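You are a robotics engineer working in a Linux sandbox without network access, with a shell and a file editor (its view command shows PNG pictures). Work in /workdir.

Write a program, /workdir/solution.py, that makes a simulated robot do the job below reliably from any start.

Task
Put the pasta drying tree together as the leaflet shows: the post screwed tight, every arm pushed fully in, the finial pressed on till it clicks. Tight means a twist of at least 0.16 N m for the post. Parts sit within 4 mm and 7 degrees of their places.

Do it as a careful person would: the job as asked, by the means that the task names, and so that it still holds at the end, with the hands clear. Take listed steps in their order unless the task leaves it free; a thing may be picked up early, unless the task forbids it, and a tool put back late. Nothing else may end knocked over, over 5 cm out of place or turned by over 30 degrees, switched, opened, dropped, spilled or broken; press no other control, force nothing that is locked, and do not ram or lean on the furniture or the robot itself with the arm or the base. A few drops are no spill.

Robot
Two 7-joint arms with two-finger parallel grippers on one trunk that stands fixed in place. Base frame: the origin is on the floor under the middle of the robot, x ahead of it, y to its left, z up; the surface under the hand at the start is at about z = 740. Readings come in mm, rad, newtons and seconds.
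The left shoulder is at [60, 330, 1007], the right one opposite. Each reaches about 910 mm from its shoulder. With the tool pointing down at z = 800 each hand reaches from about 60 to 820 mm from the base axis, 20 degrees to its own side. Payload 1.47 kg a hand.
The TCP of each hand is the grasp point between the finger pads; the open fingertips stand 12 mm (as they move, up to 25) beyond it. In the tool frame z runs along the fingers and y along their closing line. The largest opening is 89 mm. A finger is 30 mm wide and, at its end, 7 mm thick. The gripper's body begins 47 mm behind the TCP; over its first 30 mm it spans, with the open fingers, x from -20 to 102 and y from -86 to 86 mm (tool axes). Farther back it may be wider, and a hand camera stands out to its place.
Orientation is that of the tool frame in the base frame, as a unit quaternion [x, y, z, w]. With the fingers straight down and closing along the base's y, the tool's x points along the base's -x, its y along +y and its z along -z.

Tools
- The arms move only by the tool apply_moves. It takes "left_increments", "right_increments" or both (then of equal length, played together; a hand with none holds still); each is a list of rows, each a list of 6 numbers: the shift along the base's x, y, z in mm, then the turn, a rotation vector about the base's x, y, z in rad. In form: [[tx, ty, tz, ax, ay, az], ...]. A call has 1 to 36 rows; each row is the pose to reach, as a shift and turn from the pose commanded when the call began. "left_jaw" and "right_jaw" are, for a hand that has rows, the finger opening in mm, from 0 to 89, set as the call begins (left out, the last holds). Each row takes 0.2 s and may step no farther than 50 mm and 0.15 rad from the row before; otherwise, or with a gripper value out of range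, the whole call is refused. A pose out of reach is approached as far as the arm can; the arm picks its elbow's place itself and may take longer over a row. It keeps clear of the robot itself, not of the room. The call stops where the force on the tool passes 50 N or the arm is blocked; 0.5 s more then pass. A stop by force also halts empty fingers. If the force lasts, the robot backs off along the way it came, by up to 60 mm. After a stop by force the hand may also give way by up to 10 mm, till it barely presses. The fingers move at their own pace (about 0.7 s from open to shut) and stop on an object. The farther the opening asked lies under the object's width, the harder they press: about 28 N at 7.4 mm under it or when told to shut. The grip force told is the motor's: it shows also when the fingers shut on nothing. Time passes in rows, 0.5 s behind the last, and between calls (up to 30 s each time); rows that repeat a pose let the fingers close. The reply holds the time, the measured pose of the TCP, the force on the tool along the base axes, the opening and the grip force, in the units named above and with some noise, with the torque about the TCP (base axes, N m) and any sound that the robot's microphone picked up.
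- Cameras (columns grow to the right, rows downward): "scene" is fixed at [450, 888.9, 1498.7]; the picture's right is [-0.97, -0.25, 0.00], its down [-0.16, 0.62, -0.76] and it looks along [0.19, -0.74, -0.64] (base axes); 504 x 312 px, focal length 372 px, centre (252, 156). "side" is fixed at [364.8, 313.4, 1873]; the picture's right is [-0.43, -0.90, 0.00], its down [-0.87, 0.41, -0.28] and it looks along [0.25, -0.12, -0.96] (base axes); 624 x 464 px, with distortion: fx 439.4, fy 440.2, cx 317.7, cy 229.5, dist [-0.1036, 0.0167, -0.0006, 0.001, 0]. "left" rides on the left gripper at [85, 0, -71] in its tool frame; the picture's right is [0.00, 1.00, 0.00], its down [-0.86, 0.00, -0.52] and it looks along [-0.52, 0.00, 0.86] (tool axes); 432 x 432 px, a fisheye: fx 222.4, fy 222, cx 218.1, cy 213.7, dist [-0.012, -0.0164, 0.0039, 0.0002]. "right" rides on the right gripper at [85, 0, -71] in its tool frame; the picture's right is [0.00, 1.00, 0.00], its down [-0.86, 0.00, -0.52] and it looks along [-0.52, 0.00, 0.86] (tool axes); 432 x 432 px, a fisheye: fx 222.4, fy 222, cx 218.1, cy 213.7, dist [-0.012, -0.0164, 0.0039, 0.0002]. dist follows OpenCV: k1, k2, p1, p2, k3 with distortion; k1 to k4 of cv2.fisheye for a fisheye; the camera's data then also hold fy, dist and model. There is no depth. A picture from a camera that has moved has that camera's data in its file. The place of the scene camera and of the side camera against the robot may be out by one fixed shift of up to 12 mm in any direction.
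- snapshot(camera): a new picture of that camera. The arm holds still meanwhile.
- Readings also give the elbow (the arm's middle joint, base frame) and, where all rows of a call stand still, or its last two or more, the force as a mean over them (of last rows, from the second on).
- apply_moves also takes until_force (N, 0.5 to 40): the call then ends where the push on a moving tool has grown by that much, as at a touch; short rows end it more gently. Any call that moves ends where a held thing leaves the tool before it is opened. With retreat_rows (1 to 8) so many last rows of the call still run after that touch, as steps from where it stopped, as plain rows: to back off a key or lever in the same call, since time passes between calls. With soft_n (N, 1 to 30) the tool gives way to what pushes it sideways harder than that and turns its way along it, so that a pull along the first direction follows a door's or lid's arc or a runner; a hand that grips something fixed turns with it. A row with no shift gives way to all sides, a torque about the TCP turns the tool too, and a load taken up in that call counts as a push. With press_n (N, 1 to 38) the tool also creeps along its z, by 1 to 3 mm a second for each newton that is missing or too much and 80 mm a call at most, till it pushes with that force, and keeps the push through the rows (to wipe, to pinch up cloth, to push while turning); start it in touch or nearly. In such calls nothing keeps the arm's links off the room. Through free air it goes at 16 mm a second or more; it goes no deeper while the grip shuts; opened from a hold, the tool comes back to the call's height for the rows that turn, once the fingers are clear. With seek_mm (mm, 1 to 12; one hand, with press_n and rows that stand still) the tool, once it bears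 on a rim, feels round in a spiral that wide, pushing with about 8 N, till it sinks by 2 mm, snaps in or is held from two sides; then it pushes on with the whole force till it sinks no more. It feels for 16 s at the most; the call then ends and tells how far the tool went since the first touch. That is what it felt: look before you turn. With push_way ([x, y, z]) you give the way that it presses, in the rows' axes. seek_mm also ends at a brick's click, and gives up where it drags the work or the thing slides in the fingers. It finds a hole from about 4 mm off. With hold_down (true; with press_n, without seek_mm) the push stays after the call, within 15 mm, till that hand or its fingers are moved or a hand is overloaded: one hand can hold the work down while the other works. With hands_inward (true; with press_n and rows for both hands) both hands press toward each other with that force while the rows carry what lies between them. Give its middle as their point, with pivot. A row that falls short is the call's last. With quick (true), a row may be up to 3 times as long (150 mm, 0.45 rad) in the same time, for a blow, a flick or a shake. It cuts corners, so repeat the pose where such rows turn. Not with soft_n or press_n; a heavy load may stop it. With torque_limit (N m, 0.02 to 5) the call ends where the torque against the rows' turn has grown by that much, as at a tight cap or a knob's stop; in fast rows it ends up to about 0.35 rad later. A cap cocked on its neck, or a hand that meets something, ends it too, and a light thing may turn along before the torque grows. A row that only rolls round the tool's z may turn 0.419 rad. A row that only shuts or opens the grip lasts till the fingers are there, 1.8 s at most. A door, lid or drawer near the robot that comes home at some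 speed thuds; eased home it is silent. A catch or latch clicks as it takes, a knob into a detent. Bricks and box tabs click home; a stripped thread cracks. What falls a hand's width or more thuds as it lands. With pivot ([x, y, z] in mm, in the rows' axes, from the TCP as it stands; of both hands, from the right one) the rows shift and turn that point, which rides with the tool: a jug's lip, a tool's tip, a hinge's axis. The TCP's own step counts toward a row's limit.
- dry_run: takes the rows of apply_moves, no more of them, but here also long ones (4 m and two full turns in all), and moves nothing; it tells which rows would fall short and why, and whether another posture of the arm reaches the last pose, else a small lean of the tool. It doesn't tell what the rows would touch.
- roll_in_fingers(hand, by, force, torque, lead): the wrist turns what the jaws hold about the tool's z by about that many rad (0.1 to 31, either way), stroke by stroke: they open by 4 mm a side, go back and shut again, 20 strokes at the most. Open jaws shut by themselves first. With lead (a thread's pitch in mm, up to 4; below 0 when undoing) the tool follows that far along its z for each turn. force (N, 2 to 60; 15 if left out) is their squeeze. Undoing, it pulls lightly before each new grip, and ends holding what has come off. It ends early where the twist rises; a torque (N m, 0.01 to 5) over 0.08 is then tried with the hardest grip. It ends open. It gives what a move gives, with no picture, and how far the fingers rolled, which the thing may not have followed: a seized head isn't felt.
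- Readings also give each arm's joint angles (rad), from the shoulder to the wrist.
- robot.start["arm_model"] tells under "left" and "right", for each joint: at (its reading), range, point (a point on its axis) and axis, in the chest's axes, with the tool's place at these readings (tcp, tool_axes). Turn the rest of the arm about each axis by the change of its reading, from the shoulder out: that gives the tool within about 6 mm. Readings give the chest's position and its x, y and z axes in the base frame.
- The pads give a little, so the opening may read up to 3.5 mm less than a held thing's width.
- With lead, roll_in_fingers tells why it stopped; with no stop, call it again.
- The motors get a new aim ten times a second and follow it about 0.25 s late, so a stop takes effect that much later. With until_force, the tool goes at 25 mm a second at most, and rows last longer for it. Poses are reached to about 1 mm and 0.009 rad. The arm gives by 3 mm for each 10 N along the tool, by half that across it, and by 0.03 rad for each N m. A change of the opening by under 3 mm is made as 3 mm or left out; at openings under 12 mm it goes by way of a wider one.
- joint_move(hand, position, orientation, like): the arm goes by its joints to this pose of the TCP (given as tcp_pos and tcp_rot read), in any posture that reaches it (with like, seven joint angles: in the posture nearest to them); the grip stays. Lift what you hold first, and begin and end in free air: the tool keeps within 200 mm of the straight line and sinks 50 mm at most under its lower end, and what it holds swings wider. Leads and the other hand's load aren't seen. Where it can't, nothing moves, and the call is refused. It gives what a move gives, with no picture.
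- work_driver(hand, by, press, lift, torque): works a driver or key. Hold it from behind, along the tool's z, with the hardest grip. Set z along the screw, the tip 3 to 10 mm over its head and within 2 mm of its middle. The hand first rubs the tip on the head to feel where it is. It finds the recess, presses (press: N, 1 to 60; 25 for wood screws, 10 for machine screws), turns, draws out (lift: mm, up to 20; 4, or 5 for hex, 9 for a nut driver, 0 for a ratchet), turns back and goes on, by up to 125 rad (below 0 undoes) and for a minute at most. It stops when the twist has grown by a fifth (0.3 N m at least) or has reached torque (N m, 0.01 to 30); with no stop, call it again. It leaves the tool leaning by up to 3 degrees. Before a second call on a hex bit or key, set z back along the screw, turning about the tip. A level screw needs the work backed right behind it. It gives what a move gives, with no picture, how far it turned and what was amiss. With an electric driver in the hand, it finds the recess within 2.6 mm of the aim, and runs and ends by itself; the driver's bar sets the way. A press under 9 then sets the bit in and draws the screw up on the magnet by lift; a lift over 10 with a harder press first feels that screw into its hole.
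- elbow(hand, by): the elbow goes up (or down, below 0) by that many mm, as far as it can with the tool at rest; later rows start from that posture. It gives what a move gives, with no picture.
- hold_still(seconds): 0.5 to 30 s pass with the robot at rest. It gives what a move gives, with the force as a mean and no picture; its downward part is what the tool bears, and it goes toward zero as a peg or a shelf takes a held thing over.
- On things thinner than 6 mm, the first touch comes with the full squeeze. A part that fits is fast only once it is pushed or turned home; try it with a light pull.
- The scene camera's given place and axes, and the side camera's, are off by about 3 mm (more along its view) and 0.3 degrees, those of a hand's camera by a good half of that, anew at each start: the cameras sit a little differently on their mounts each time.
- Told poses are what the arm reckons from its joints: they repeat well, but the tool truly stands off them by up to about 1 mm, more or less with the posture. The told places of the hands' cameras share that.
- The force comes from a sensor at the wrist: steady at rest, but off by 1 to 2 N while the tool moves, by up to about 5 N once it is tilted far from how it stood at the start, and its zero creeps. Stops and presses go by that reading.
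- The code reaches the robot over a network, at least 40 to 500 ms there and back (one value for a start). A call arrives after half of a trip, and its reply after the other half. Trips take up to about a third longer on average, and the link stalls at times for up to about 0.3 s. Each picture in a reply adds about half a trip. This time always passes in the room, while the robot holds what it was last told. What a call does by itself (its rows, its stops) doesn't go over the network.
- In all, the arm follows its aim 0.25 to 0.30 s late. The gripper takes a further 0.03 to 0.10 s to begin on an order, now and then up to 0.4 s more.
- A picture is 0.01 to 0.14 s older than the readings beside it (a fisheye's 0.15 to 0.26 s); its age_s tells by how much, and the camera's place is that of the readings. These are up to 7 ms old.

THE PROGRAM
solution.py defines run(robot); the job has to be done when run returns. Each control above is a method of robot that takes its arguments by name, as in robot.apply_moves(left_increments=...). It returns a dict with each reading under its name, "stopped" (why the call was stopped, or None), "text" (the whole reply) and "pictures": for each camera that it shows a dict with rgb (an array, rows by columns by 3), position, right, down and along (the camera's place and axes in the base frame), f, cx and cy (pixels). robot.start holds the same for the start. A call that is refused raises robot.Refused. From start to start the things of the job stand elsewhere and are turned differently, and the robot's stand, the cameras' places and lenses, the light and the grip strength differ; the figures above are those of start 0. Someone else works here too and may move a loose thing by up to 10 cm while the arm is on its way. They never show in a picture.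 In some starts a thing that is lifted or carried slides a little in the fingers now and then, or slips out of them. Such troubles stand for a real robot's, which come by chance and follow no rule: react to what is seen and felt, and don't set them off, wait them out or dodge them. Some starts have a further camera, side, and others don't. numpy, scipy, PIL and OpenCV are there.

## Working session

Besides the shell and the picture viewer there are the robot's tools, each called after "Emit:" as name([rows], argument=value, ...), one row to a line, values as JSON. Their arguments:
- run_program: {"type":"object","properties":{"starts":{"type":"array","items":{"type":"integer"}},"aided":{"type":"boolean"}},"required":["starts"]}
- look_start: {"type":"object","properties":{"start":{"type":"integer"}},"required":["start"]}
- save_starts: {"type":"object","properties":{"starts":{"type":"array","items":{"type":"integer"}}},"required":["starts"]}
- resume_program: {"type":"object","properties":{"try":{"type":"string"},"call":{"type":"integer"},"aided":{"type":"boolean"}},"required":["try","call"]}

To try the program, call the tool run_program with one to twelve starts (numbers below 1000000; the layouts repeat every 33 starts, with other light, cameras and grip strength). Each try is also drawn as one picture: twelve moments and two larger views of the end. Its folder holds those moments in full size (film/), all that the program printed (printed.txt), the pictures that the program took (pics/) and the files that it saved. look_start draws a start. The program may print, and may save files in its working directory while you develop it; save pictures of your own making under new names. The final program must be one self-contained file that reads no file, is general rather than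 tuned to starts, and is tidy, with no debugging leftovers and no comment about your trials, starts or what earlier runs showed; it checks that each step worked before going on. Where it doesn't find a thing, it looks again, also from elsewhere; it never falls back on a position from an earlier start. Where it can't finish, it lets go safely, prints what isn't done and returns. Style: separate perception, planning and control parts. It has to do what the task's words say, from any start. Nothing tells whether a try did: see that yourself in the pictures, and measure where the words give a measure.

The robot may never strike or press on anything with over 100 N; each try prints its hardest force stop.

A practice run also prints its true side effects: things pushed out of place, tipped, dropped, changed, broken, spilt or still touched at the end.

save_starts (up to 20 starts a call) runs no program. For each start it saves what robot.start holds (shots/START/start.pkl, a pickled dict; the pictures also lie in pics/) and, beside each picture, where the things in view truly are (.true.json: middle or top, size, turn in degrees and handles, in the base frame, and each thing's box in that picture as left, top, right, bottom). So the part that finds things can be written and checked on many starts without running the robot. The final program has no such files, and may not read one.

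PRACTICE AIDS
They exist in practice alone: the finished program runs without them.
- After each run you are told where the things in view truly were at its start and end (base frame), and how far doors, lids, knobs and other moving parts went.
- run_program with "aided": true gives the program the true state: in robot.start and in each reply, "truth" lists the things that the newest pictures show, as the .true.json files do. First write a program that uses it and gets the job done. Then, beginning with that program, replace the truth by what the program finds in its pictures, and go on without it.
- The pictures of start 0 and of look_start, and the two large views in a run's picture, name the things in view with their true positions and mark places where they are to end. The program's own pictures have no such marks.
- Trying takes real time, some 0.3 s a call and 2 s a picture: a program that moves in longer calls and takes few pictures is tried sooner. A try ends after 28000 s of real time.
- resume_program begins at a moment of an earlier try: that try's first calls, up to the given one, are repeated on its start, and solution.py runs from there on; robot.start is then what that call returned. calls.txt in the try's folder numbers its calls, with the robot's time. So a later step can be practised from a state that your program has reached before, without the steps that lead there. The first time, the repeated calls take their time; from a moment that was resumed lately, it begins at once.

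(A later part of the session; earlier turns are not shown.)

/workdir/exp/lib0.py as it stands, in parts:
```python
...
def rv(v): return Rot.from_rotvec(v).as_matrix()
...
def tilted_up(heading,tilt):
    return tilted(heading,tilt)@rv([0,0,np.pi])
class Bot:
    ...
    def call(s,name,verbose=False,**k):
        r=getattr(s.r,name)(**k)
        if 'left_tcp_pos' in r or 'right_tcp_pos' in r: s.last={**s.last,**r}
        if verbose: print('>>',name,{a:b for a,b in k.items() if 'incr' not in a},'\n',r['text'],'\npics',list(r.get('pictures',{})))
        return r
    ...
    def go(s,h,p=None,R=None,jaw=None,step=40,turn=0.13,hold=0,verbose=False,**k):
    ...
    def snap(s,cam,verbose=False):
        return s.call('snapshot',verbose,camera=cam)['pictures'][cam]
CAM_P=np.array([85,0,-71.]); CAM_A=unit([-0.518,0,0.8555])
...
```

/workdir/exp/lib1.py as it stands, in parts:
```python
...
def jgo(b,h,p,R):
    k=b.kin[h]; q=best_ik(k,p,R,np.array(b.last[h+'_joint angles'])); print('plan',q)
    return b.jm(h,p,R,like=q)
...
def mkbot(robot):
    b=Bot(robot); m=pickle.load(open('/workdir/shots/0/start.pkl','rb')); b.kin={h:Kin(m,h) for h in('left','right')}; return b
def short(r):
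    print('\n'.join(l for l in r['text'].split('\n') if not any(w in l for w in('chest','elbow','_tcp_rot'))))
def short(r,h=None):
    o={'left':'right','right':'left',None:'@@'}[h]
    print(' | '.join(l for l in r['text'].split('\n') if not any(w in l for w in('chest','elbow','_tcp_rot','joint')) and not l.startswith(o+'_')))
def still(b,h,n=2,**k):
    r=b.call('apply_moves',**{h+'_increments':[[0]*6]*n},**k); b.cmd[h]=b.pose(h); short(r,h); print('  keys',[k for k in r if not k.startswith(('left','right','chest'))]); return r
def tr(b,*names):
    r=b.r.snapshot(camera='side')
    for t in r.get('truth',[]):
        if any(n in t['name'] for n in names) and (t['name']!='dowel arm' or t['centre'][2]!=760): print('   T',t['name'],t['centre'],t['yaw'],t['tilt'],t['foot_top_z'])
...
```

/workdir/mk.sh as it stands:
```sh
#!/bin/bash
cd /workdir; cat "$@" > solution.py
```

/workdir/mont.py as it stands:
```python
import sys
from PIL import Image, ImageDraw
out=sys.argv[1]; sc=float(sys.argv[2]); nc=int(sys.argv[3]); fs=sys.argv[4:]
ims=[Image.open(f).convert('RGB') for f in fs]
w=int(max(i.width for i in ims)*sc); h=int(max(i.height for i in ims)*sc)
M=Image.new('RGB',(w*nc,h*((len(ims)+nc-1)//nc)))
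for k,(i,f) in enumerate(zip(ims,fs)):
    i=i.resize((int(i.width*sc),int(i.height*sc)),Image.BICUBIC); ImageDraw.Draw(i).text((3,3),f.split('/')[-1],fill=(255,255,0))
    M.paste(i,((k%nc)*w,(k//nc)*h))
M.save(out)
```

```bash
cd /workdir; r=$(ls -d runs/014*); head -12 $r/printed.txt | cut -c1-200; tail -3 $r/calls.txt; python3 mont.py v/a.png 1.1 4 $(ls $r/pics/*.png | grep -v 000_ | grep -v side)
```

```text
plan [ 0.75  0.42  0.04  1.13 -0.02  1.59  1.31]
right jm [ 476.5   79.  1091. ] err [-0.2  0.2  0.7] [0.771, 0.419, 0.009, 1.131, -0.005, 1.593, 1.306] None 205.9
right go [ 476.5   79.  1044. ] err [-0.2  0.  -0.3] 0.0025 F [0.2, 0.2, -0.6] T [-0.03, 0.03, -0.01] w 69.9 0.1 stop None t 207.3
right go [ 476.5   79.  1044. ] err [-0.2  0.  -0.3] 0.0032 F [0.0, 0.2, -0.6] T [-0.03, 0.01, 0.0] w 42.1 27.7 stop None t 209.6
right go [ 476.5   79.  1044. ] err [ 0.  -0.2 -0.3] 0.0062 F [0.5, 0.0, -0.4] T [0.03, 0.03, 0.0] w 42.1 27.7 stop None t 211.9
   T round tree base [477.0, 79.0, 759.0] -104.0 0 [740.0, 778.0]
   T drilled head [477.0, 79.0, 962.0] -89.0 0 [876.0, 1048.0]
left go [400.  329.8 999.7] err [0. 0. 0.] 0.0 F [0.6, 0.0, -0.4] T [-0.04, 0.05, -0.08] w 29.9 0.1 stop None t 213.5
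plan [-0.45  0.51  0.22  1.76  0.43  1.48 -2.52]
left jm [511.45 332.72 862.  ] err [-0.45  0.38  0.6 ] [-0.459, 0.51, 0.222, 1.763, 0.426, 1.484, -2.517] None 216.2
left go [511.45 332.72 772.  ] err [ 0.25 -0.22 -0.8 ] 0.0019 F [0.5, 0.0, 0.0] T [0.0, 0.04, -0.04] w 29.9 0.1 stop None t 217.9
left go [511.45 332.72 772.  ] err [ 0.25 -0.22 -0.7 ] 0.0019 F [0.5, 0.1, 0.1] T [-0.01, 0.05, -0.05] w 11.5 27.8 stop None t 220.3
114 226.4 s snapshot
115 229.0 s apply_moves
116 229.1 s snapshot
```

View /workdir/v/a.png

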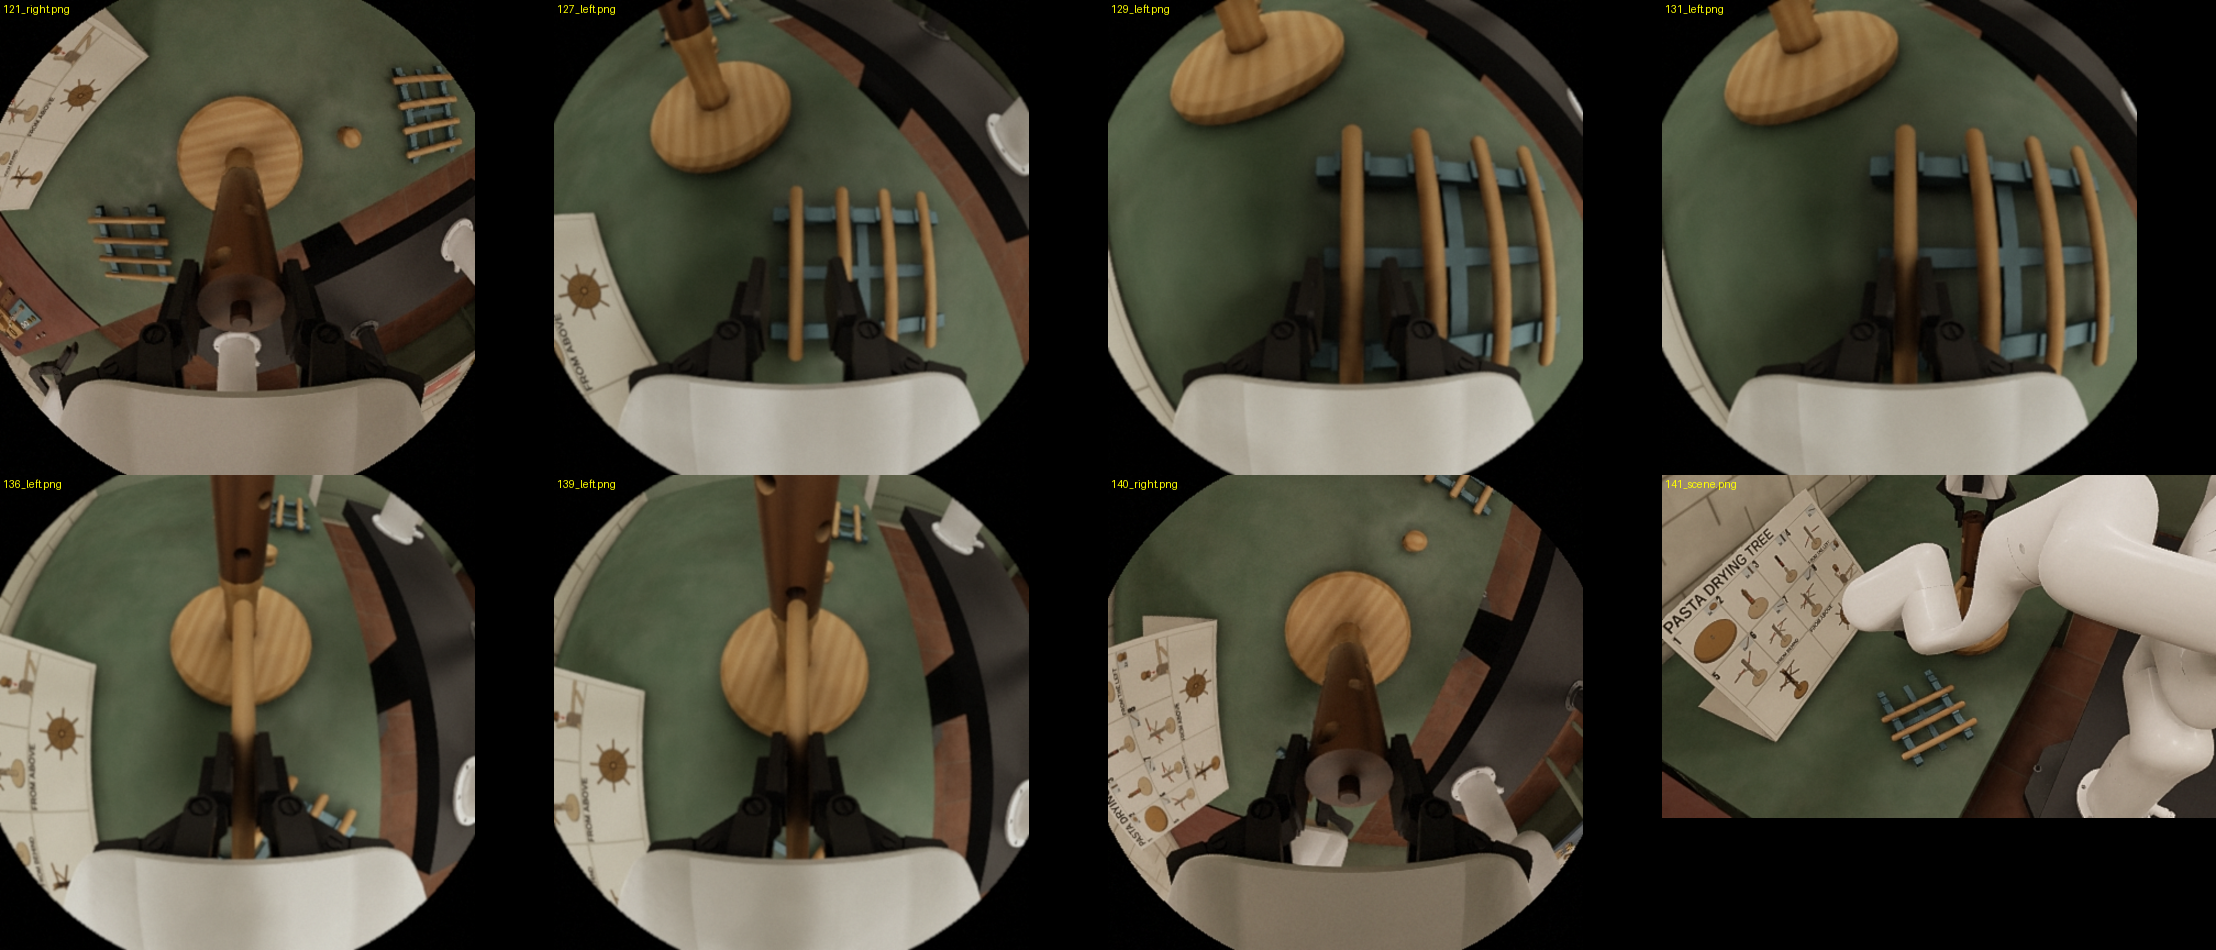

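```bash
cd /workdir; cat > exp/e11.py <<'E'
def run(robot):
    b=mkbot(robot); h='left'
    p0=b.cmd[h][0].copy(); R=b.cmd[h][1]
    for i in range(1,9):
        r=b.go(h,p0+[0,-i*1.0,0],hold=3); print('    R',r['right_mean force'],r['right_tcp_pos'],[k for k in r if 'sound' in k or 'mic' in k])
        if i in(4,8): tr(b,'arm','head','base')
    for i in (4,0,-2,-4):
        r=b.go(h,p0+[0,-i*1.0,0],hold=3); print('    R',r['right_mean force'],r['right_tcp_pos'])
    tr(b,'arm','head','base')
    still(b,h,n=6,press_n=10,push_way=[0,-1,0]); tr(b,'arm','head','base')
    b.go(h,jaw=40,hold=4); b.go(h,b.cmd[h][0]+[0,40,60],hold=2); tr(b,'arm','head','base'); b.snap(h)
    R=b.cmd['right'][1]
    b.go('right',R=rv([0,0,np.radians(135)])@R,hold=2,turn=0.3);tr(b,'arm','head','base')
E
./mk.sh exp/lib0.py exp/kin.py exp/lib1.py exp/e11.py
```

```text
(no output)
```

Emit:
resume_program(try="014_start9", call=115, aided=true)

```text
start 9: the program ran to its end; ended at 255 s after 23 calls; force stops 0; side effects: pt head is still touched; picture: runs/015_start9/film.png
truly, at the start (base frame, mm): round tree base middle [477.0, 82.0, 759.0], turned 5.0 degrees; drilled head middle [624.0, 48.0, 826.0], turned -98.0 degrees; dowel arm middle [383.0, 376.0, 760.0], turned -121.0 degrees; dowel arm middle [345.0, -265.0, 760.0], turned -99.0 degrees; dowel arm middle [421.0, 353.0, 760.0], turned -121.0 degrees; dowel arm middle [389.0, -272.0, 760.0], turned -99.0 degrees; dowel arm middle [458.0, 330.0, 760.0], turned -121.0 degrees; dowel arm middle [432.0, -279.0, 760.0], turned -99.0 degrees; dowel arm middle [496.0, 307.0, 760.0], turned -121.0 degrees; dowel arm middle [476.0, -285.0, 760.0], turned -99.0 degrees; post middle [567.0, -106.0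, 761.0], turned -145.0 degrees; ball finial middle [431.0, -89.0, 758.0], turned -113.0 degrees; dowel rest middle [411.0, -275.0, 750.0], turned -99.0 degrees; dowel rest middle [439.0, 341.0, 750.0], turned -121.0 degrees; leaflet middle [773.0, 326.0, 873.0], turned -85.0 degrees
truly, at the end (base frame, mm): round tree base middle [489.0, 80.0, 761.0], turned -93.0 degrees; drilled head middle [481.0, 79.0, 964.0], turned 44.0 degrees; dowel arm middle [383.0, 376.0, 760.0], turned -121.0 degrees; dowel arm middle [345.0, -265.0, 760.0], turned -99.0 degrees; dowel arm middle [421.0, 353.0, 760.0], turned -121.0 degrees; dowel arm middle [389.0, -272.0, 760.0], turned -99.0 degrees; dowel arm middle [458.0, 330.0, 760.0], turned -121.0 degrees; dowel arm middle [431.0, 28.0, 908.0], turned 44.0 degrees; post middle [486.0, 80.0, 835.0], turned 129.0 degrees; ball finial middle [431.0, -89.0, 758.0], turned -113.0 degrees; dowel rest middle [439.0, 341.0, 750.0], turned -121.0 degrees; leaflet middle [773.0, 326.0, 873.0], turned -85.0 degrees
 77.9, 1044.8] []
left go [477.1 172.1 922.9] err [0.3 0.3 0.4] 0.0109 F [0.5, 11.2, -0.4] T [-0.02, 0.06, -0.07] w 11.5 27.7 stop None t 240.6
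    R [-0.53, -5.79, 1.75] [477.0, 76.3, 1044.6] []
   T round tree base [478.0, 70.0, 759.0] -104.0 0 [740.0, 778.0]
   T drilled head [478.0, 73.0, 963.0] -89.0 3 [876.0, 1050.0]
   T dowel arm [477.0, 142.0, 912.0] -90.0 1 [905.0, 919.0]
left go [477.1 176.1 922.9] err [ 0.1 -3.5  0.1] 0.0096 F [1.9, 4.4, -0.5] T [-0.06, 0.07, 0.03] w 11.5 27.9 stop None t 242.1
    R [-0.67, -4.9, 1.65] [476.6, 76.8, 1044.6]
left go [477.1 180.1 922.9] err [-0.4 -6.1 -0.4] 0.0081 F [2.4, -1.7, 1.2] T [-0.29, 0.04, 0.12] w 11.5 28.5 stop None t 243.6
    R [0.05, -2.14, 1.86] [476.5, 78.5, 1044.7]
left go [477.1 182.1 922.9] err [ 0.   0.1 -0.4] 0.0093 F [1.6, 0.5, -0.6] T [-0.07, 0.1, -0.06] w 11.5 27.9 stop None t 245.0
    R [-0.03, -2.27, 2.19] [476.5, 78.4, 1044.7]
left go [477.1 184.1 922.9] err [-0.1  0.1 -0.6] 0.0093 F [1.1, 0.0, -0.7] T [-0.08, 0.05, -0.02] w 11.5 27.8 stop None t 246.4
    R [0.05, -2.05, 2.18] [476.5, 78.5, 1044.7]
   T round tree base [478.0, 70.0, 759.0] -104.0 0 [740.0, 779.0]
   T drilled head [477.0, 75.0, 963.0] -89.0 3 [876.0, 1051.0]
   T dowel arm [477.0, 154.0, 911.0] -90.0 1 [903.0, 919.0]
clock: 248.3 | left_tcp_pos: [477.3, 172.2, 922.7] | left_contact_force: [0.3, 9.5, -0.6] | left_mean force: [0.78, 4.78, -0.56] | left_ft_torque: [0.0, 0.07, -0.1] | left_gripper_width: 11.5 | left_finger_force: 27.8
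  keys ['stopped', 'text', 'clock', 'truth', 'pictures']
   T round tree base [478.0, 70.0, 759.0] -104.0 0 [740.0, 778.0]
   T drilled head [478.0, 73.0, 963.0] -89.0 3 [876.0, 1050.0]
   T dowel arm [477.0, 142.0, 911.0] -90.0 1 [904.0, 919.0]
left go [477.3 172.2 922.7] err [-0.5 -5.3  0.4] 0.0089 F [0.6, 0.1, -0.3] T [-0.07, 0.05, -0.06] w 39.6 0.0 stop None t 250.7
left go [476.8 206.9 983.1] err [-0.7  0.4 -0.4] 0.0072 F [0.8, 0.2, -0.5] T [-0.08, 0.07, -0.1] w 39.6 0.1 stop None t 252.2
   T round tree base [478.0, 70.0, 759.0] -104.0 0 [740.0, 779.0]
   T drilled head [477.0, 75.0, 963.0] -89.0 3 [876.0, 1051.0]
   T dowel arm [477.0, 143.0, 907.0] -89.0 5 [894.0, 920.0]
right go [ 476.5   79.1 1043.8] err [ 1.3 -1.6  1.9] 0.0175 F [3.4, -2.1, 3.1] T [-0.33, -0.28, -0.06] w 42.1 27.7 stop None t 255.0
   T round tree base [489.0, 80.0, 761.0] -93.0 2 [739.0, 783.0]
   T drilled head [481.0, 79.0, 964.0] 44.0 3 [877.0, 1051.0]
   T dowel arm [431.0, 28.0, 908.0] 44.0 5 [896.0, 921.0]
```

```bash
cd /workdir; r=$(ls -d runs/015*); head -32 $r/printed.txt | cut -c1-170; tail -3 $r/calls.txt
```

```text
left go [477.1 179.1 922.9] err [-0.2  0.9  0.1] 0.0025 F [0.4, 2.7, -0.4] T [-0.02, 0.05, -0.07] w 11.5 28.4 stop None t 230.4
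    R [0.46, -0.87, -0.32] [476.6, 79.0, 1043.8] []
left go [477.1 178.1 922.9] err [0.1 1.8 0.1] 0.0026 F [-0.2, 4.4, -0.7] T [-0.04, 0.07, -0.14] w 11.5 27.5 stop None t 231.9
    R [0.57, -1.18, -0.35] [476.6, 79.0, 1043.9] []
left go [477.1 177.1 922.9] err [-0.2  2.8  0.3] 0.0034 F [0.7, 4.8, -0.8] T [-0.02, 0.1, -0.13] w 11.5 27.9 stop None t 233.3
    R [0.53, -1.4, -0.26] [476.6, 79.0, 1043.9] []
left go [477.1 176.1 922.9] err [0.1 3.6 0.1] 0.0015 F [-0.8, 6.8, 0.5] T [-0.1, 0.05, -0.17] w 11.5 28.7 stop None t 234.7
    R [0.56, -2.11, 0.21] [476.6, 78.8, 1044.0] []
   T round tree base [477.0, 79.0, 759.0] -104.0 0 [740.0, 778.0]
   T drilled head [477.0, 78.0, 962.0] -89.0 0 [876.0, 1048.0]
   T dowel arm [477.0, 149.0, 912.0] -90.0 0 [905.0, 918.0]
left go [477.1 175.1 922.9] err [0.  4.  0.5] 0.0021 F [-0.4, 7.8, -0.1] T [-0.1, 0.09, -0.19] w 11.5 27.7 stop None t 236.3
    R [0.48, -2.85, 0.86] [476.5, 78.2, 1044.5] []
left go [477.1 174.1 922.9] err [0.1 4.9 0.4] 0.0015 F [-0.4, 8.4, 1.0] T [-0.09, 0.12, -0.22] w 11.5 28.2 stop None t 237.7
    R [0.38, -3.15, 1.07] [476.6, 78.1, 1044.6] []
left go [477.1 173.1 922.9] err [0.4 5.5 0.6] 0.0037 F [-1.8, 10.0, 1.8] T [-0.14, 0.1, -0.25] w 11.5 27.6 stop None t 239.2
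    R [0.48, -3.44, 1.44] [476.7, 77.9, 1044.8] []
left go [477.1 172.1 922.9] err [0.3 0.3 0.4] 0.0109 F [0.5, 11.2, -0.4] T [-0.02, 0.06, -0.07] w 11.5 27.7 stop None t 240.6
    R [-0.53, -5.79, 1.75] [477.0, 76.3, 1044.6] []
   T round tree base [478.0, 70.0, 759.0] -104.0 0 [740.0, 778.0]
   T drilled head [478.0, 73.0, 963.0] -89.0 3 [876.0, 1050.0]
   T dowel arm [477.0, 142.0, 912.0] -90.0 1 [905.0, 919.0]
left go [477.1 176.1 922.9] err [ 0.1 -3.5  0.1] 0.0096 F [1.9, 4.4, -0.5] T [-0.06, 0.07, 0.03] w 11.5 27.9 stop None t 242.1
    R [-0.67, -4.9, 1.65] [476.6, 76.8, 1044.6]
left go [477.1 180.1 922.9] err [-0.4 -6.1 -0.4] 0.0081 F [2.4, -1.7, 1.2] T [-0.29, 0.04, 0.12] w 11.5 28.5 stop None t 243.6
    R [0.05, -2.14, 1.86] [476.5, 78.5, 1044.7]
left go [477.1 182.1 922.9] err [ 0.   0.1 -0.4] 0.0093 F [1.6, 0.5, -0.6] T [-0.07, 0.1, -0.06] w 11.5 27.9 stop None t 245.0
    R [-0.03, -2.27, 2.19] [476.5, 78.4, 1044.7]
left go [477.1 184.1 922.9] err [-0.1  0.1 -0.6] 0.0093 F [1.1, 0.0, -0.7] T [-0.08, 0.05, -0.02] w 11.5 27.8 stop None t 246.4
    R [0.05, -2.05, 2.18] [476.5, 78.5, 1044.7]
   T round tree base [478.0, 70.0, 759.0] -104.0 0 [740.0, 779.0]
   T drilled head [477.0, 75.0, 963.0] -89.0 3 [876.0, 1051.0]
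136 252.3 s snapshot
137 255.0 s apply_moves
138 255.1 s snapshot
```

```bash
cd /workdir; ls runs; cat > exp/e12.py <<'E'
def run(robot):
    b=mkbot(robot); h='right'
    B=np.array([476.5,79,876.])
    R=tilted_up(np.radians(10),0)
    def fin():
        r=robot.snapshot(camera='right'); return np.array([t['centre'] for t in r['truth'] if 'finial' in t['name']][0],float)
    F=np.array([431,-89,758.])
    jgo(b,h,F+[0,0,120],R); F=fin(); b.go(h,F+[0,0,50],hold=2); F=fin(); b.go(h,F+[0,0,50],hold=2); F=fin(); b.go(h,F+[0,0,12],hold=2,jaw=60); print(fin())
    b.go(h,jaw=0,hold=5); b.snap(h); b.go(h,F+[0,0,340],hold=2); b.snap(h); tr(b,'finial')
    b.go(h,B+[0,0,160+30+25],hold=2); b.snap(h); tr(b,'finial','head')
    RL=tilted_up(np.radians(-90),np.radians(100))
    try:
        jgo(b,'left',np.array([476,79+175,1020])-RL@CAM_P,RL); b.snap('left')
    except robot.Refused as e: print(e)
    short(b.go(h,B+[0,0,160+30-5],until_force=3)); tr(b,'finial','head'); b.snap('left')
    for f in (5,10,15,20):
        still(b,h,n=6,press_n=f); tr(b,'finial','head')
    b.snap('left')
E
./mk.sh exp/lib0.py exp/kin.py exp/lib1.py exp/e12.py
```

```text
003_start0
004_start9
005_start9
006_start9
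007_start9
008_start9
009_start9
010_start9
011_start9
012_start9
013_start9
014_start9
015_start9
```

Emit:
resume_program(try="012_start9", call=91, aided=true)

```text
start 9: the program ran to its end; ended at 230 s after 30 calls; force stops 0; side effects: pt knob is still touched; picture: runs/016_start9/film.png
truly, at the start (base frame, mm): round tree base middle [477.0, 82.0, 759.0], turned 5.0 degrees; drilled head middle [624.0, 48.0, 826.0], turned -98.0 degrees; dowel arm middle [383.0, 376.0, 760.0], turned -121.0 degrees; dowel arm middle [345.0, -265.0, 760.0], turned -99.0 degrees; dowel arm middle [421.0, 353.0, 760.0], turned -121.0 degrees; dowel arm middle [389.0, -272.0, 760.0], turned -99.0 degrees; dowel arm middle [458.0, 330.0, 760.0], turned -121.0 degrees; dowel arm middle [432.0, -279.0, 760.0], turned -99.0 degrees; dowel arm middle [496.0, 307.0, 760.0], turned -121.0 degrees; dowel arm middle [476.0, -285.0, 760.0], turned -99.0 degrees; post middle [567.0, -106.0, 761.0], turned -145.0 degrees; ball finial middle [431.0, -89.0, 758.0], turned -113.0 degrees; dowel rest middle [411.0, -275.0, 750.0], turned -99.0 degrees; dowel rest middle [439.0, 341.0, 750.0], turned -121.0 degrees; leaflet middle [773.0, 326.0, 873.0], turned -85.0 degrees
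truly, at the end (base frame, mm): round tree base middle [477.0, 79.0, 759.0], turned -104.0 degrees; drilled head middle [477.0, 79.0, 962.0], turned -47.0 degrees; dowel arm middle [383.0, 376.0, 760.0], turned -121.0 degrees; dowel arm middle [345.0, -265.0, 760.0], turned -99.0 degrees; dowel arm middle [421.0, 353.0, 760.0], turned -121.0 degrees; dowel arm middle [389.0, -272.0, 760.0], turned -99.0 degrees; dowel arm middle [458.0, 330.0, 760.0], turned -121.0 degrees; dowel arm middle [432.0, -279.0, 760.0], turned -99.0 degrees; dowel arm middle [496.0, 307.0, 760.0], turned -121.0 degrees; dowel arm middle [476.0, -285.0, 760.0], turned -99.0 degrees; post middle [477.0, 79.0, 833.0], turned 117.0 degrees; ball finial middle [477.0, 79.0, 1056.0], turned -113.0 degrees; dowel rest middle [439.0, 341.0, 750.0], turned -121.0 degrees; leaflet middle [773.0, 326.0, 873.0], turned -85.0 degrees
top stopped in row 1 (right hand): the force on the tool changed by as much as was asked; the commanded pose now lies on the row's line, as far along as the tool got t 221.7
clock: 221.7 | left_tcp_pos: [476.3, 168.2, 948.6] | left_contact_force: [0.9, 0.2, -0.5] | left_ft_torque: [-0.08, -0.04, -0.16] | left_gripper_width: 88.8 | left_finger_force: 0.1 | right_tcp_pos: [476.8, 78.8, 1069.9] | right_contact_force: [-0.1, -0.2, -0.5] | right_ft_torque: [0.03, 0.03, 0.01] | right_gripper_width: 31.3 | right_finger_force: 27.7 | stopped in row 1 (right hand): the force on the tool changed by as much as was asked; the commanded pose now lies on the row's line, as far along as the tool got
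   T drilled head [476.0, 79.0, 962.0] -47.0 0 [876.0, 1048.0]
   T ball finial [477.0, 79.0, 1057.0] -113.0 0 [1039.0, 1075.0]
clock: 223.7 | right_tcp_pos: [476.7, 79.1, 1069.7] | right_contact_force: [-0.4, -0.7, 4.8] | right_mean force: [-0.35, -0.62, 4.21] | right_ft_torque: [-0.02, 0.08, 0.01] | right_gripper_width: 31.3 | right_finger_force: 28.1
  keys ['stopped', 'text', 'clock', 'truth', 'pictures']
   T drilled head [476.0, 79.0, 962.0] -47.0 0 [876.0, 1048.0]
   T ball finial [477.0, 79.0, 1057.0] -113.0 0 [1039.0, 1075.0]
clock: 225.7 | right_tcp_pos: [476.7, 78.9, 1068.5] | right_contact_force: [-0.8, -1.4, 9.1] | right_mean force: [-0.66, -0.91, 8.47] | right_ft_torque: [-0.09, 0.11, 0.01] | right_gripper_width: 31.3 | right_finger_force: 27.6 | heard: snap
  keys ['stopped', 'text', 'clock', 'heard', 'truth', 'pictures']
   T drilled head [477.0, 79.0, 962.0] -47.0 0 [876.0, 1048.0]
   T ball finial [477.0, 79.0, 1056.0] -113.0 0 [1038.0, 1074.0]
clock: 227.6 | right_tcp_pos: [477.1, 79.5, 1068.8] | right_contact_force: [-1.3, -2.2, 15.3] | right_mean force: [-1.22, -2.09, 13.68] | right_ft_torque: [-0.14, 0.1, 0.0] | right_gripper_width: 31.3 | right_finger_force: 27.6
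  keys ['stopped', 'text', 'clock', 'truth', 'pictures']
   T drilled head [477.0, 80.0, 962.0] -47.0 0 [876.0, 1048.0]
   T ball finial [477.0, 80.0, 1056.0] -113.0 0 [1038.0, 1074.0]
clock: 229.6 | right_tcp_pos: [476.7, 79.2, 1068.6] | right_contact_force: [-1.5, -1.4, 19.2] | right_mean force: [-1.57, -1.59, 18.17] | right_ft_torque: [-0.13, 0.08, -0.01] | right_gripper_width: 31.3 | right_finger_force: 28.0
  keys ['stopped', 'text', 'clock', 'truth', 'pictures']
   T drilled head [477.0, 79.0, 962.0] -47.0 0 [876.0, 1048.0]
   T ball finial [477.0, 79.0, 1056.0] -113.0 0 [1038.0, 1074.0]
```

```bash
cd /workdir; r=$(ls -d runs/*_start* | tail -1); echo $r; head -22 $r/printed.txt | cut -c1-330; tail -3 $r/calls.txt; python3 mont.py v/a.png 1.1 4 $(ls $r/pics/*.png | grep -v 000_ | grep -v side | tail -8)
```

```text
runs/016_start9
plan [ 0.61  0.03 -0.03  2.28  0.    0.83  0.4 ]
right jm [431. -89. 878.] err [-0.3  0.3 -0.3] [0.384, 0.033, 0.194, 2.279, -0.012, 0.834, 0.408] None 204.9
right go [431. -89. 808.] err [0.  0.3 0.7] 0.0 F [0.0, 0.2, -0.4] T [-0.03, 0.01, 0.0] w 69.9 0.0 stop None t 206.4
right go [431. -89. 808.] err [0.1 0.3 0.9] 0.0 F [0.0, 0.3, -0.4] T [-0.03, 0.0, 0.0] w 69.9 0.0 stop None t 207.8
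right go [431. -89. 770.] err [ 0.2 -0.1  1. ] 0.0 F [0.1, 0.2, -0.5] T [0.0, 0.02, -0.01] w 60.0 0.2 stop None t 209.1
[431. -89. 758.]
right go [431. -89. 770.] err [ 0.1 -0.3  0.7] 0.0 F [0.0, 0.1, -0.4] T [0.0, 0.01, -0.01] w 31.3 27.5 stop None t 211.4
right go [ 431.  -89. 1098.] err [ 0.2 -0.3  0.7] 0.002 F [0.0, 0.1, -0.4] T [-0.01, 0.0, 0.0] w 31.3 28.2 stop None t 214.4
   T ball finial [431.0, -89.0, 1086.0] -113.0 0 [1068.0, 1104.0]
right go [ 476.5   79.  1091. ] err [ 0.4 -0.1  0.1] 0.0069 F [0.1, 0.3, -0.7] T [-0.02, 0.02, 0.01] w 31.3 27.6 stop None t 216.6
   T drilled head [476.0, 79.0, 962.0] -47.0 0 [876.0, 1048.0]
   T ball finial [477.0, 79.0, 1078.0] -113.0 0 [1060.0, 1096.0]
plan [-1.23  0.83  1.08  2.28  1.04  1.25 -2.52]
left jm [476.   169.32 948.62] err [ 0.6  -0.92  0.18] [-1.229, 0.831, 1.077, 2.278, 1.047, 1.248, -2.522] None 219.7
right go [ 476.5   79.  1061. ] err [ 0.3 -0.2  8.9] 0.0049 F [-0.1, -0.2, -0.5] T [0.03, 0.03, 0.01] w 31.3 27.7 stop stopped in row 1 (right hand): the force on the tool changed by as much as was asked; the commanded pose now lies on the row's line, as far along as the tool got t 221.7
clock: 221.7 | left_tcp_pos: [476.3, 168.2, 948.6] | left_contact_force: [0.9, 0.2, -0.5] | left_ft_torque: [-0.08, -0.04, -0.16] | left_gripper_width: 88.8 | left_finger_force: 0.1 | right_tcp_pos: [476.8, 78.8, 1069.9] | right_contact_force: [-0.1, -0.2, -0.5] | right_ft_torque: [0.03, 0.03, 0.01] | right_gripper_width: 31.3 |
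   T drilled head [476.0, 79.0, 962.0] -47.0 0 [876.0, 1048.0]
   T ball finial [477.0, 79.0, 1057.0] -113.0 0 [1039.0, 1075.0]
clock: 223.7 | right_tcp_pos: [476.7, 79.1, 1069.7] | right_contact_force: [-0.4, -0.7, 4.8] | right_mean force: [-0.35, -0.62, 4.21] | right_ft_torque: [-0.02, 0.08, 0.01] | right_gripper_width: 31.3 | right_finger_force: 28.1
  keys ['stopped', 'text', 'clock', 'truth', 'pictures']
   T drilled head [476.0, 79.0, 962.0] -47.0 0 [876.0, 1048.0]
   T ball finial [477.0, 79.0, 1057.0] -113.0 0 [1039.0, 1075.0]
119 229.6 s apply_moves
120 229.6 s snapshot
121 229.7 s snapshot
```

View /workdir/v/a.png

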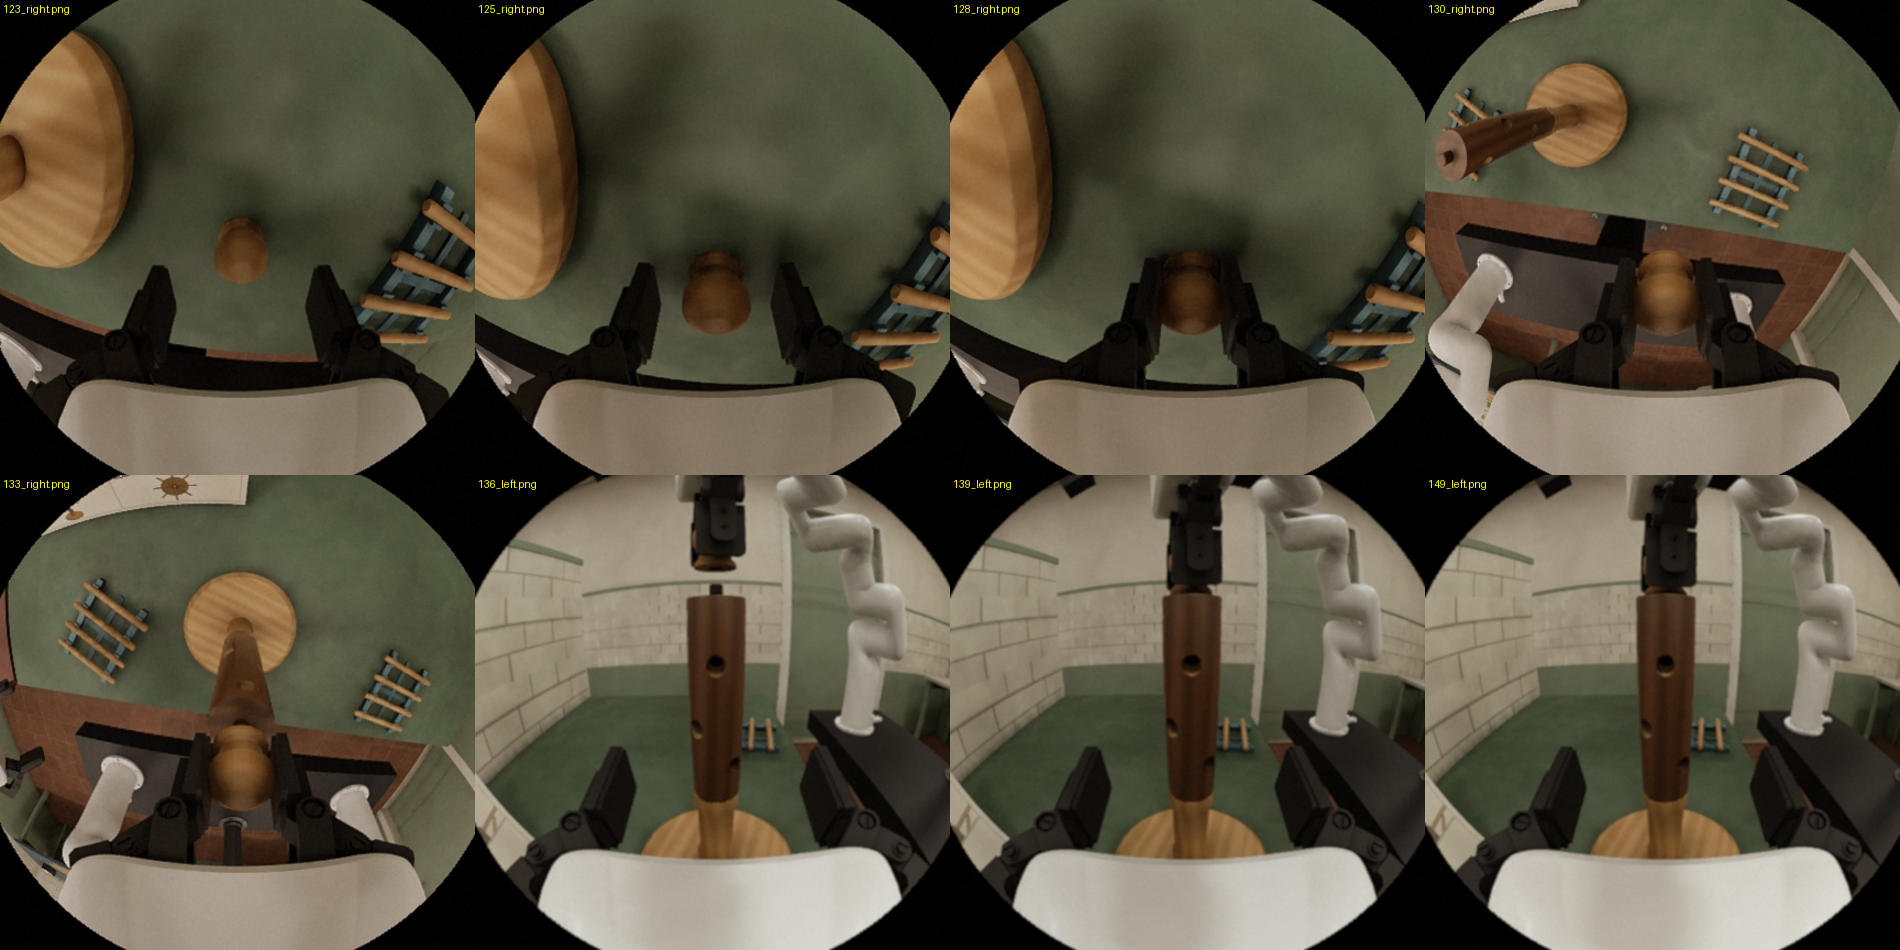

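```bash
cd /workdir
cat > exp/e13.py <<'E'
def run(robot):
    b=mkbot(robot); h='right'
    for i in range(12):
        r=b.call('apply_moves',right_increments=[[0,0,0,0,0,-0.012]]*4); print(i,r['right_ft_torque'],r['right_joint angles'][6],r.get('heard'),r['stopped'])
    tr(b,'post','base')
    for i in range(8):
        r=b.call('apply_moves',right_increments=[[0,0,0,0,0,-0.04]]*4); print(i,r['right_ft_torque'],r['right_joint angles'][6],r.get('heard'),r['stopped'])
    tr(b,'post','base')
E
./mk.sh exp/lib0.py exp/kin.py exp/lib1.py exp/e13.py; sed -n 59,68p runs/011_start9/calls.txt; head -3 runs/011_start9/calls.txt
```

```text
59 159.2 s apply_moves
60 160.6 s apply_moves
61 160.7 s snapshot
62 160.8 s snapshot
63 162.9 s apply_moves
64 163.9 s apply_moves
65 163.9 s snapshot
66 165.6 s hold_still
67 167.4 s apply_moves
68 169.4 s apply_moves
1 2.6 s apply_moves
2 6.5 s joint_move
3 6.6 s snapshot
```

Emit:
resume_program(try="011_start9", call=63, aided=true)

```text
start 9: the program ran to its end; ended at 192 s after 22 calls; force stops 0; side effects: pt base is still touched; pt post is still touched; picture: runs/017_start9/film.png
truly, at the start (base frame, mm): round tree base middle [477.0, 82.0, 759.0], turned 5.0 degrees; drilled head middle [624.0, 48.0, 826.0], turned -98.0 degrees; dowel arm middle [383.0, 376.0, 760.0], turned -121.0 degrees; dowel arm middle [345.0, -265.0, 760.0], turned -99.0 degrees; dowel arm middle [421.0, 353.0, 760.0], turned -121.0 degrees; dowel arm middle [389.0, -272.0, 760.0], turned -99.0 degrees; dowel arm middle [458.0, 330.0, 760.0], turned -121.0 degrees; dowel arm middle [432.0, -279.0, 760.0], turned -99.0 degrees; dowel arm middle [496.0, 307.0, 760.0], turned -121.0 degrees; dowel arm middle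 [476.0, -285.0, 760.0], turned -99.0 degrees; post middle [567.0, -106.0, 761.0], turned -145.0 degrees; ball finial middle [431.0, -89.0, 758.0], turned -113.0 degrees; dowel rest middle [411.0, -275.0, 750.0], turned -99.0 degrees; dowel rest middle [439.0, 341.0, 750.0], turned -121.0 degrees; leaflet middle [773.0, 326.0, 873.0], turned -85.0 degrees
truly, at the end (base frame, mm): round tree base middle [476.0, 78.0, 759.0], turned -105.0 degrees; drilled head middle [624.0, 48.0, 826.0], turned -98.0 degrees; dowel arm middle [383.0, 376.0, 760.0], turned -121.0 degrees; dowel arm middle [345.0, -265.0, 760.0], turned -99.0 degrees; dowel arm middle [421.0, 353.0, 760.0], turned -121.0 degrees; dowel arm middle [458.0, 330.0, 760.0], turned -121.0 degrees; dowel arm middle [496.0, 307.0, 760.0], turned -121.0 degrees; dowel arm middle [476.0, -285.0, 760.0], turned -99.0 degrees; post middle [476.0, 78.0, 833.0], turned 115.0 degrees; ball finial middle [431.0, -89.0, 758.0], turned -113.0 degrees; dowel rest middle [439.0, 341.0, 750.0], turned -121.0 degrees; leaflet middle [773.0, 326.0, 873.0], turned -85.0 degrees; dowel rest middle [411.0, -275.0, 750.0], turned -99.0 degrees
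0 [0.01, 0.02, 0.26] -0.565 None None
1 [0.03, 0.03, 0.3] -0.553 None None
2 [-0.01, 0.06, 0.29] -0.543 None None
3 [0.01, 0.06, 0.27] -0.531 None None
4 [0.04, 0.03, 0.3] -0.52 None None
5 [0.04, 0.06, 0.47] -0.513 None None
6 [-0.01, 0.06, 0.57] -0.504 None None
7 [0.0, 0.03, 0.55] -0.492 None None
8 [-0.03, 0.05, 0.56] -0.482 None None
9 [0.03, 0.03, 0.54] -0.468 None None
10 [0.02, 0.03, 0.54] -0.459 None None
11 [0.05, 0.03, 0.5] -0.443 None None
   T round tree base [476.0, 79.0, 759.0] -105.0 0 [740.0, 778.0]
   T post [476.0, 79.0, 833.0] 115.0 0 [766.0, 900.0]
0 [-0.02, 0.1, 0.5] -0.407 None None
1 [0.04, 0.13, 0.39] -0.365 None None
2 [0.06, 0.09, 0.29] -0.326 None None
3 [0.04, 0.08, 0.43] -0.295 None None
4 [0.01, 0.12, 0.57] -0.262 None None
5 [0.1, 0.15, 0.66] -0.222 None None
6 [-0.02, 0.09, 0.76] -0.187 None None
7 [0.02, 0.09, 0.6] -0.145 None None
   T round tree base [476.0, 78.0, 759.0] -105.0 0 [740.0, 778.0]
   T post [476.0, 78.0, 833.0] 115.0 0 [766.0, 900.0]
```

```bash
cd /workdir; cat > exp/e14.py <<'E'
def run(robot):
    b=mkbot(robot); h='right'; t0=time.time()
    def T(s): print('   real',s,round(time.time()-t0,1))
    r=robot.start
    for hand,y in (('left',200),('right',-200)):
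        R=tilted_up(0,np.radians(31)); jgo(b,hand,np.array([400,y,1250])-R@CAM_P,R); T('jm')
    b.call('hold_still',seconds=0.5); T('hold')
    b.snap('left'); T('snap'); b.snap('right'); T('snap'); r=robot.snapshot(camera='scene'); T('scene')
    B=np.array([t['centre'] for t in r['truth'] if 'base' in t['name']][0],float); B[2]=766
    R=tilted_up(np.radians(30),np.radians(0))
    jgo(b,h,B+[0,0,150],R); b.go(h,B+[0,0,28],jaw=30,hold=2); b.snap(h); b.go(h,jaw=0,hold=5)
    b.go(h,B+[-100,0,28],step=15,hold=2); b.go(h,B+[-120,-20,28],step=15,hold=2); T('drag'); b.snap(h)
    b.go(h,jaw=30,hold=3); b.go(h,B+[-120,-20,150])
E
./mk.sh exp/lib0.py exp/kin.py exp/lib1.py exp/e14.py
```

```text
(no output)
```

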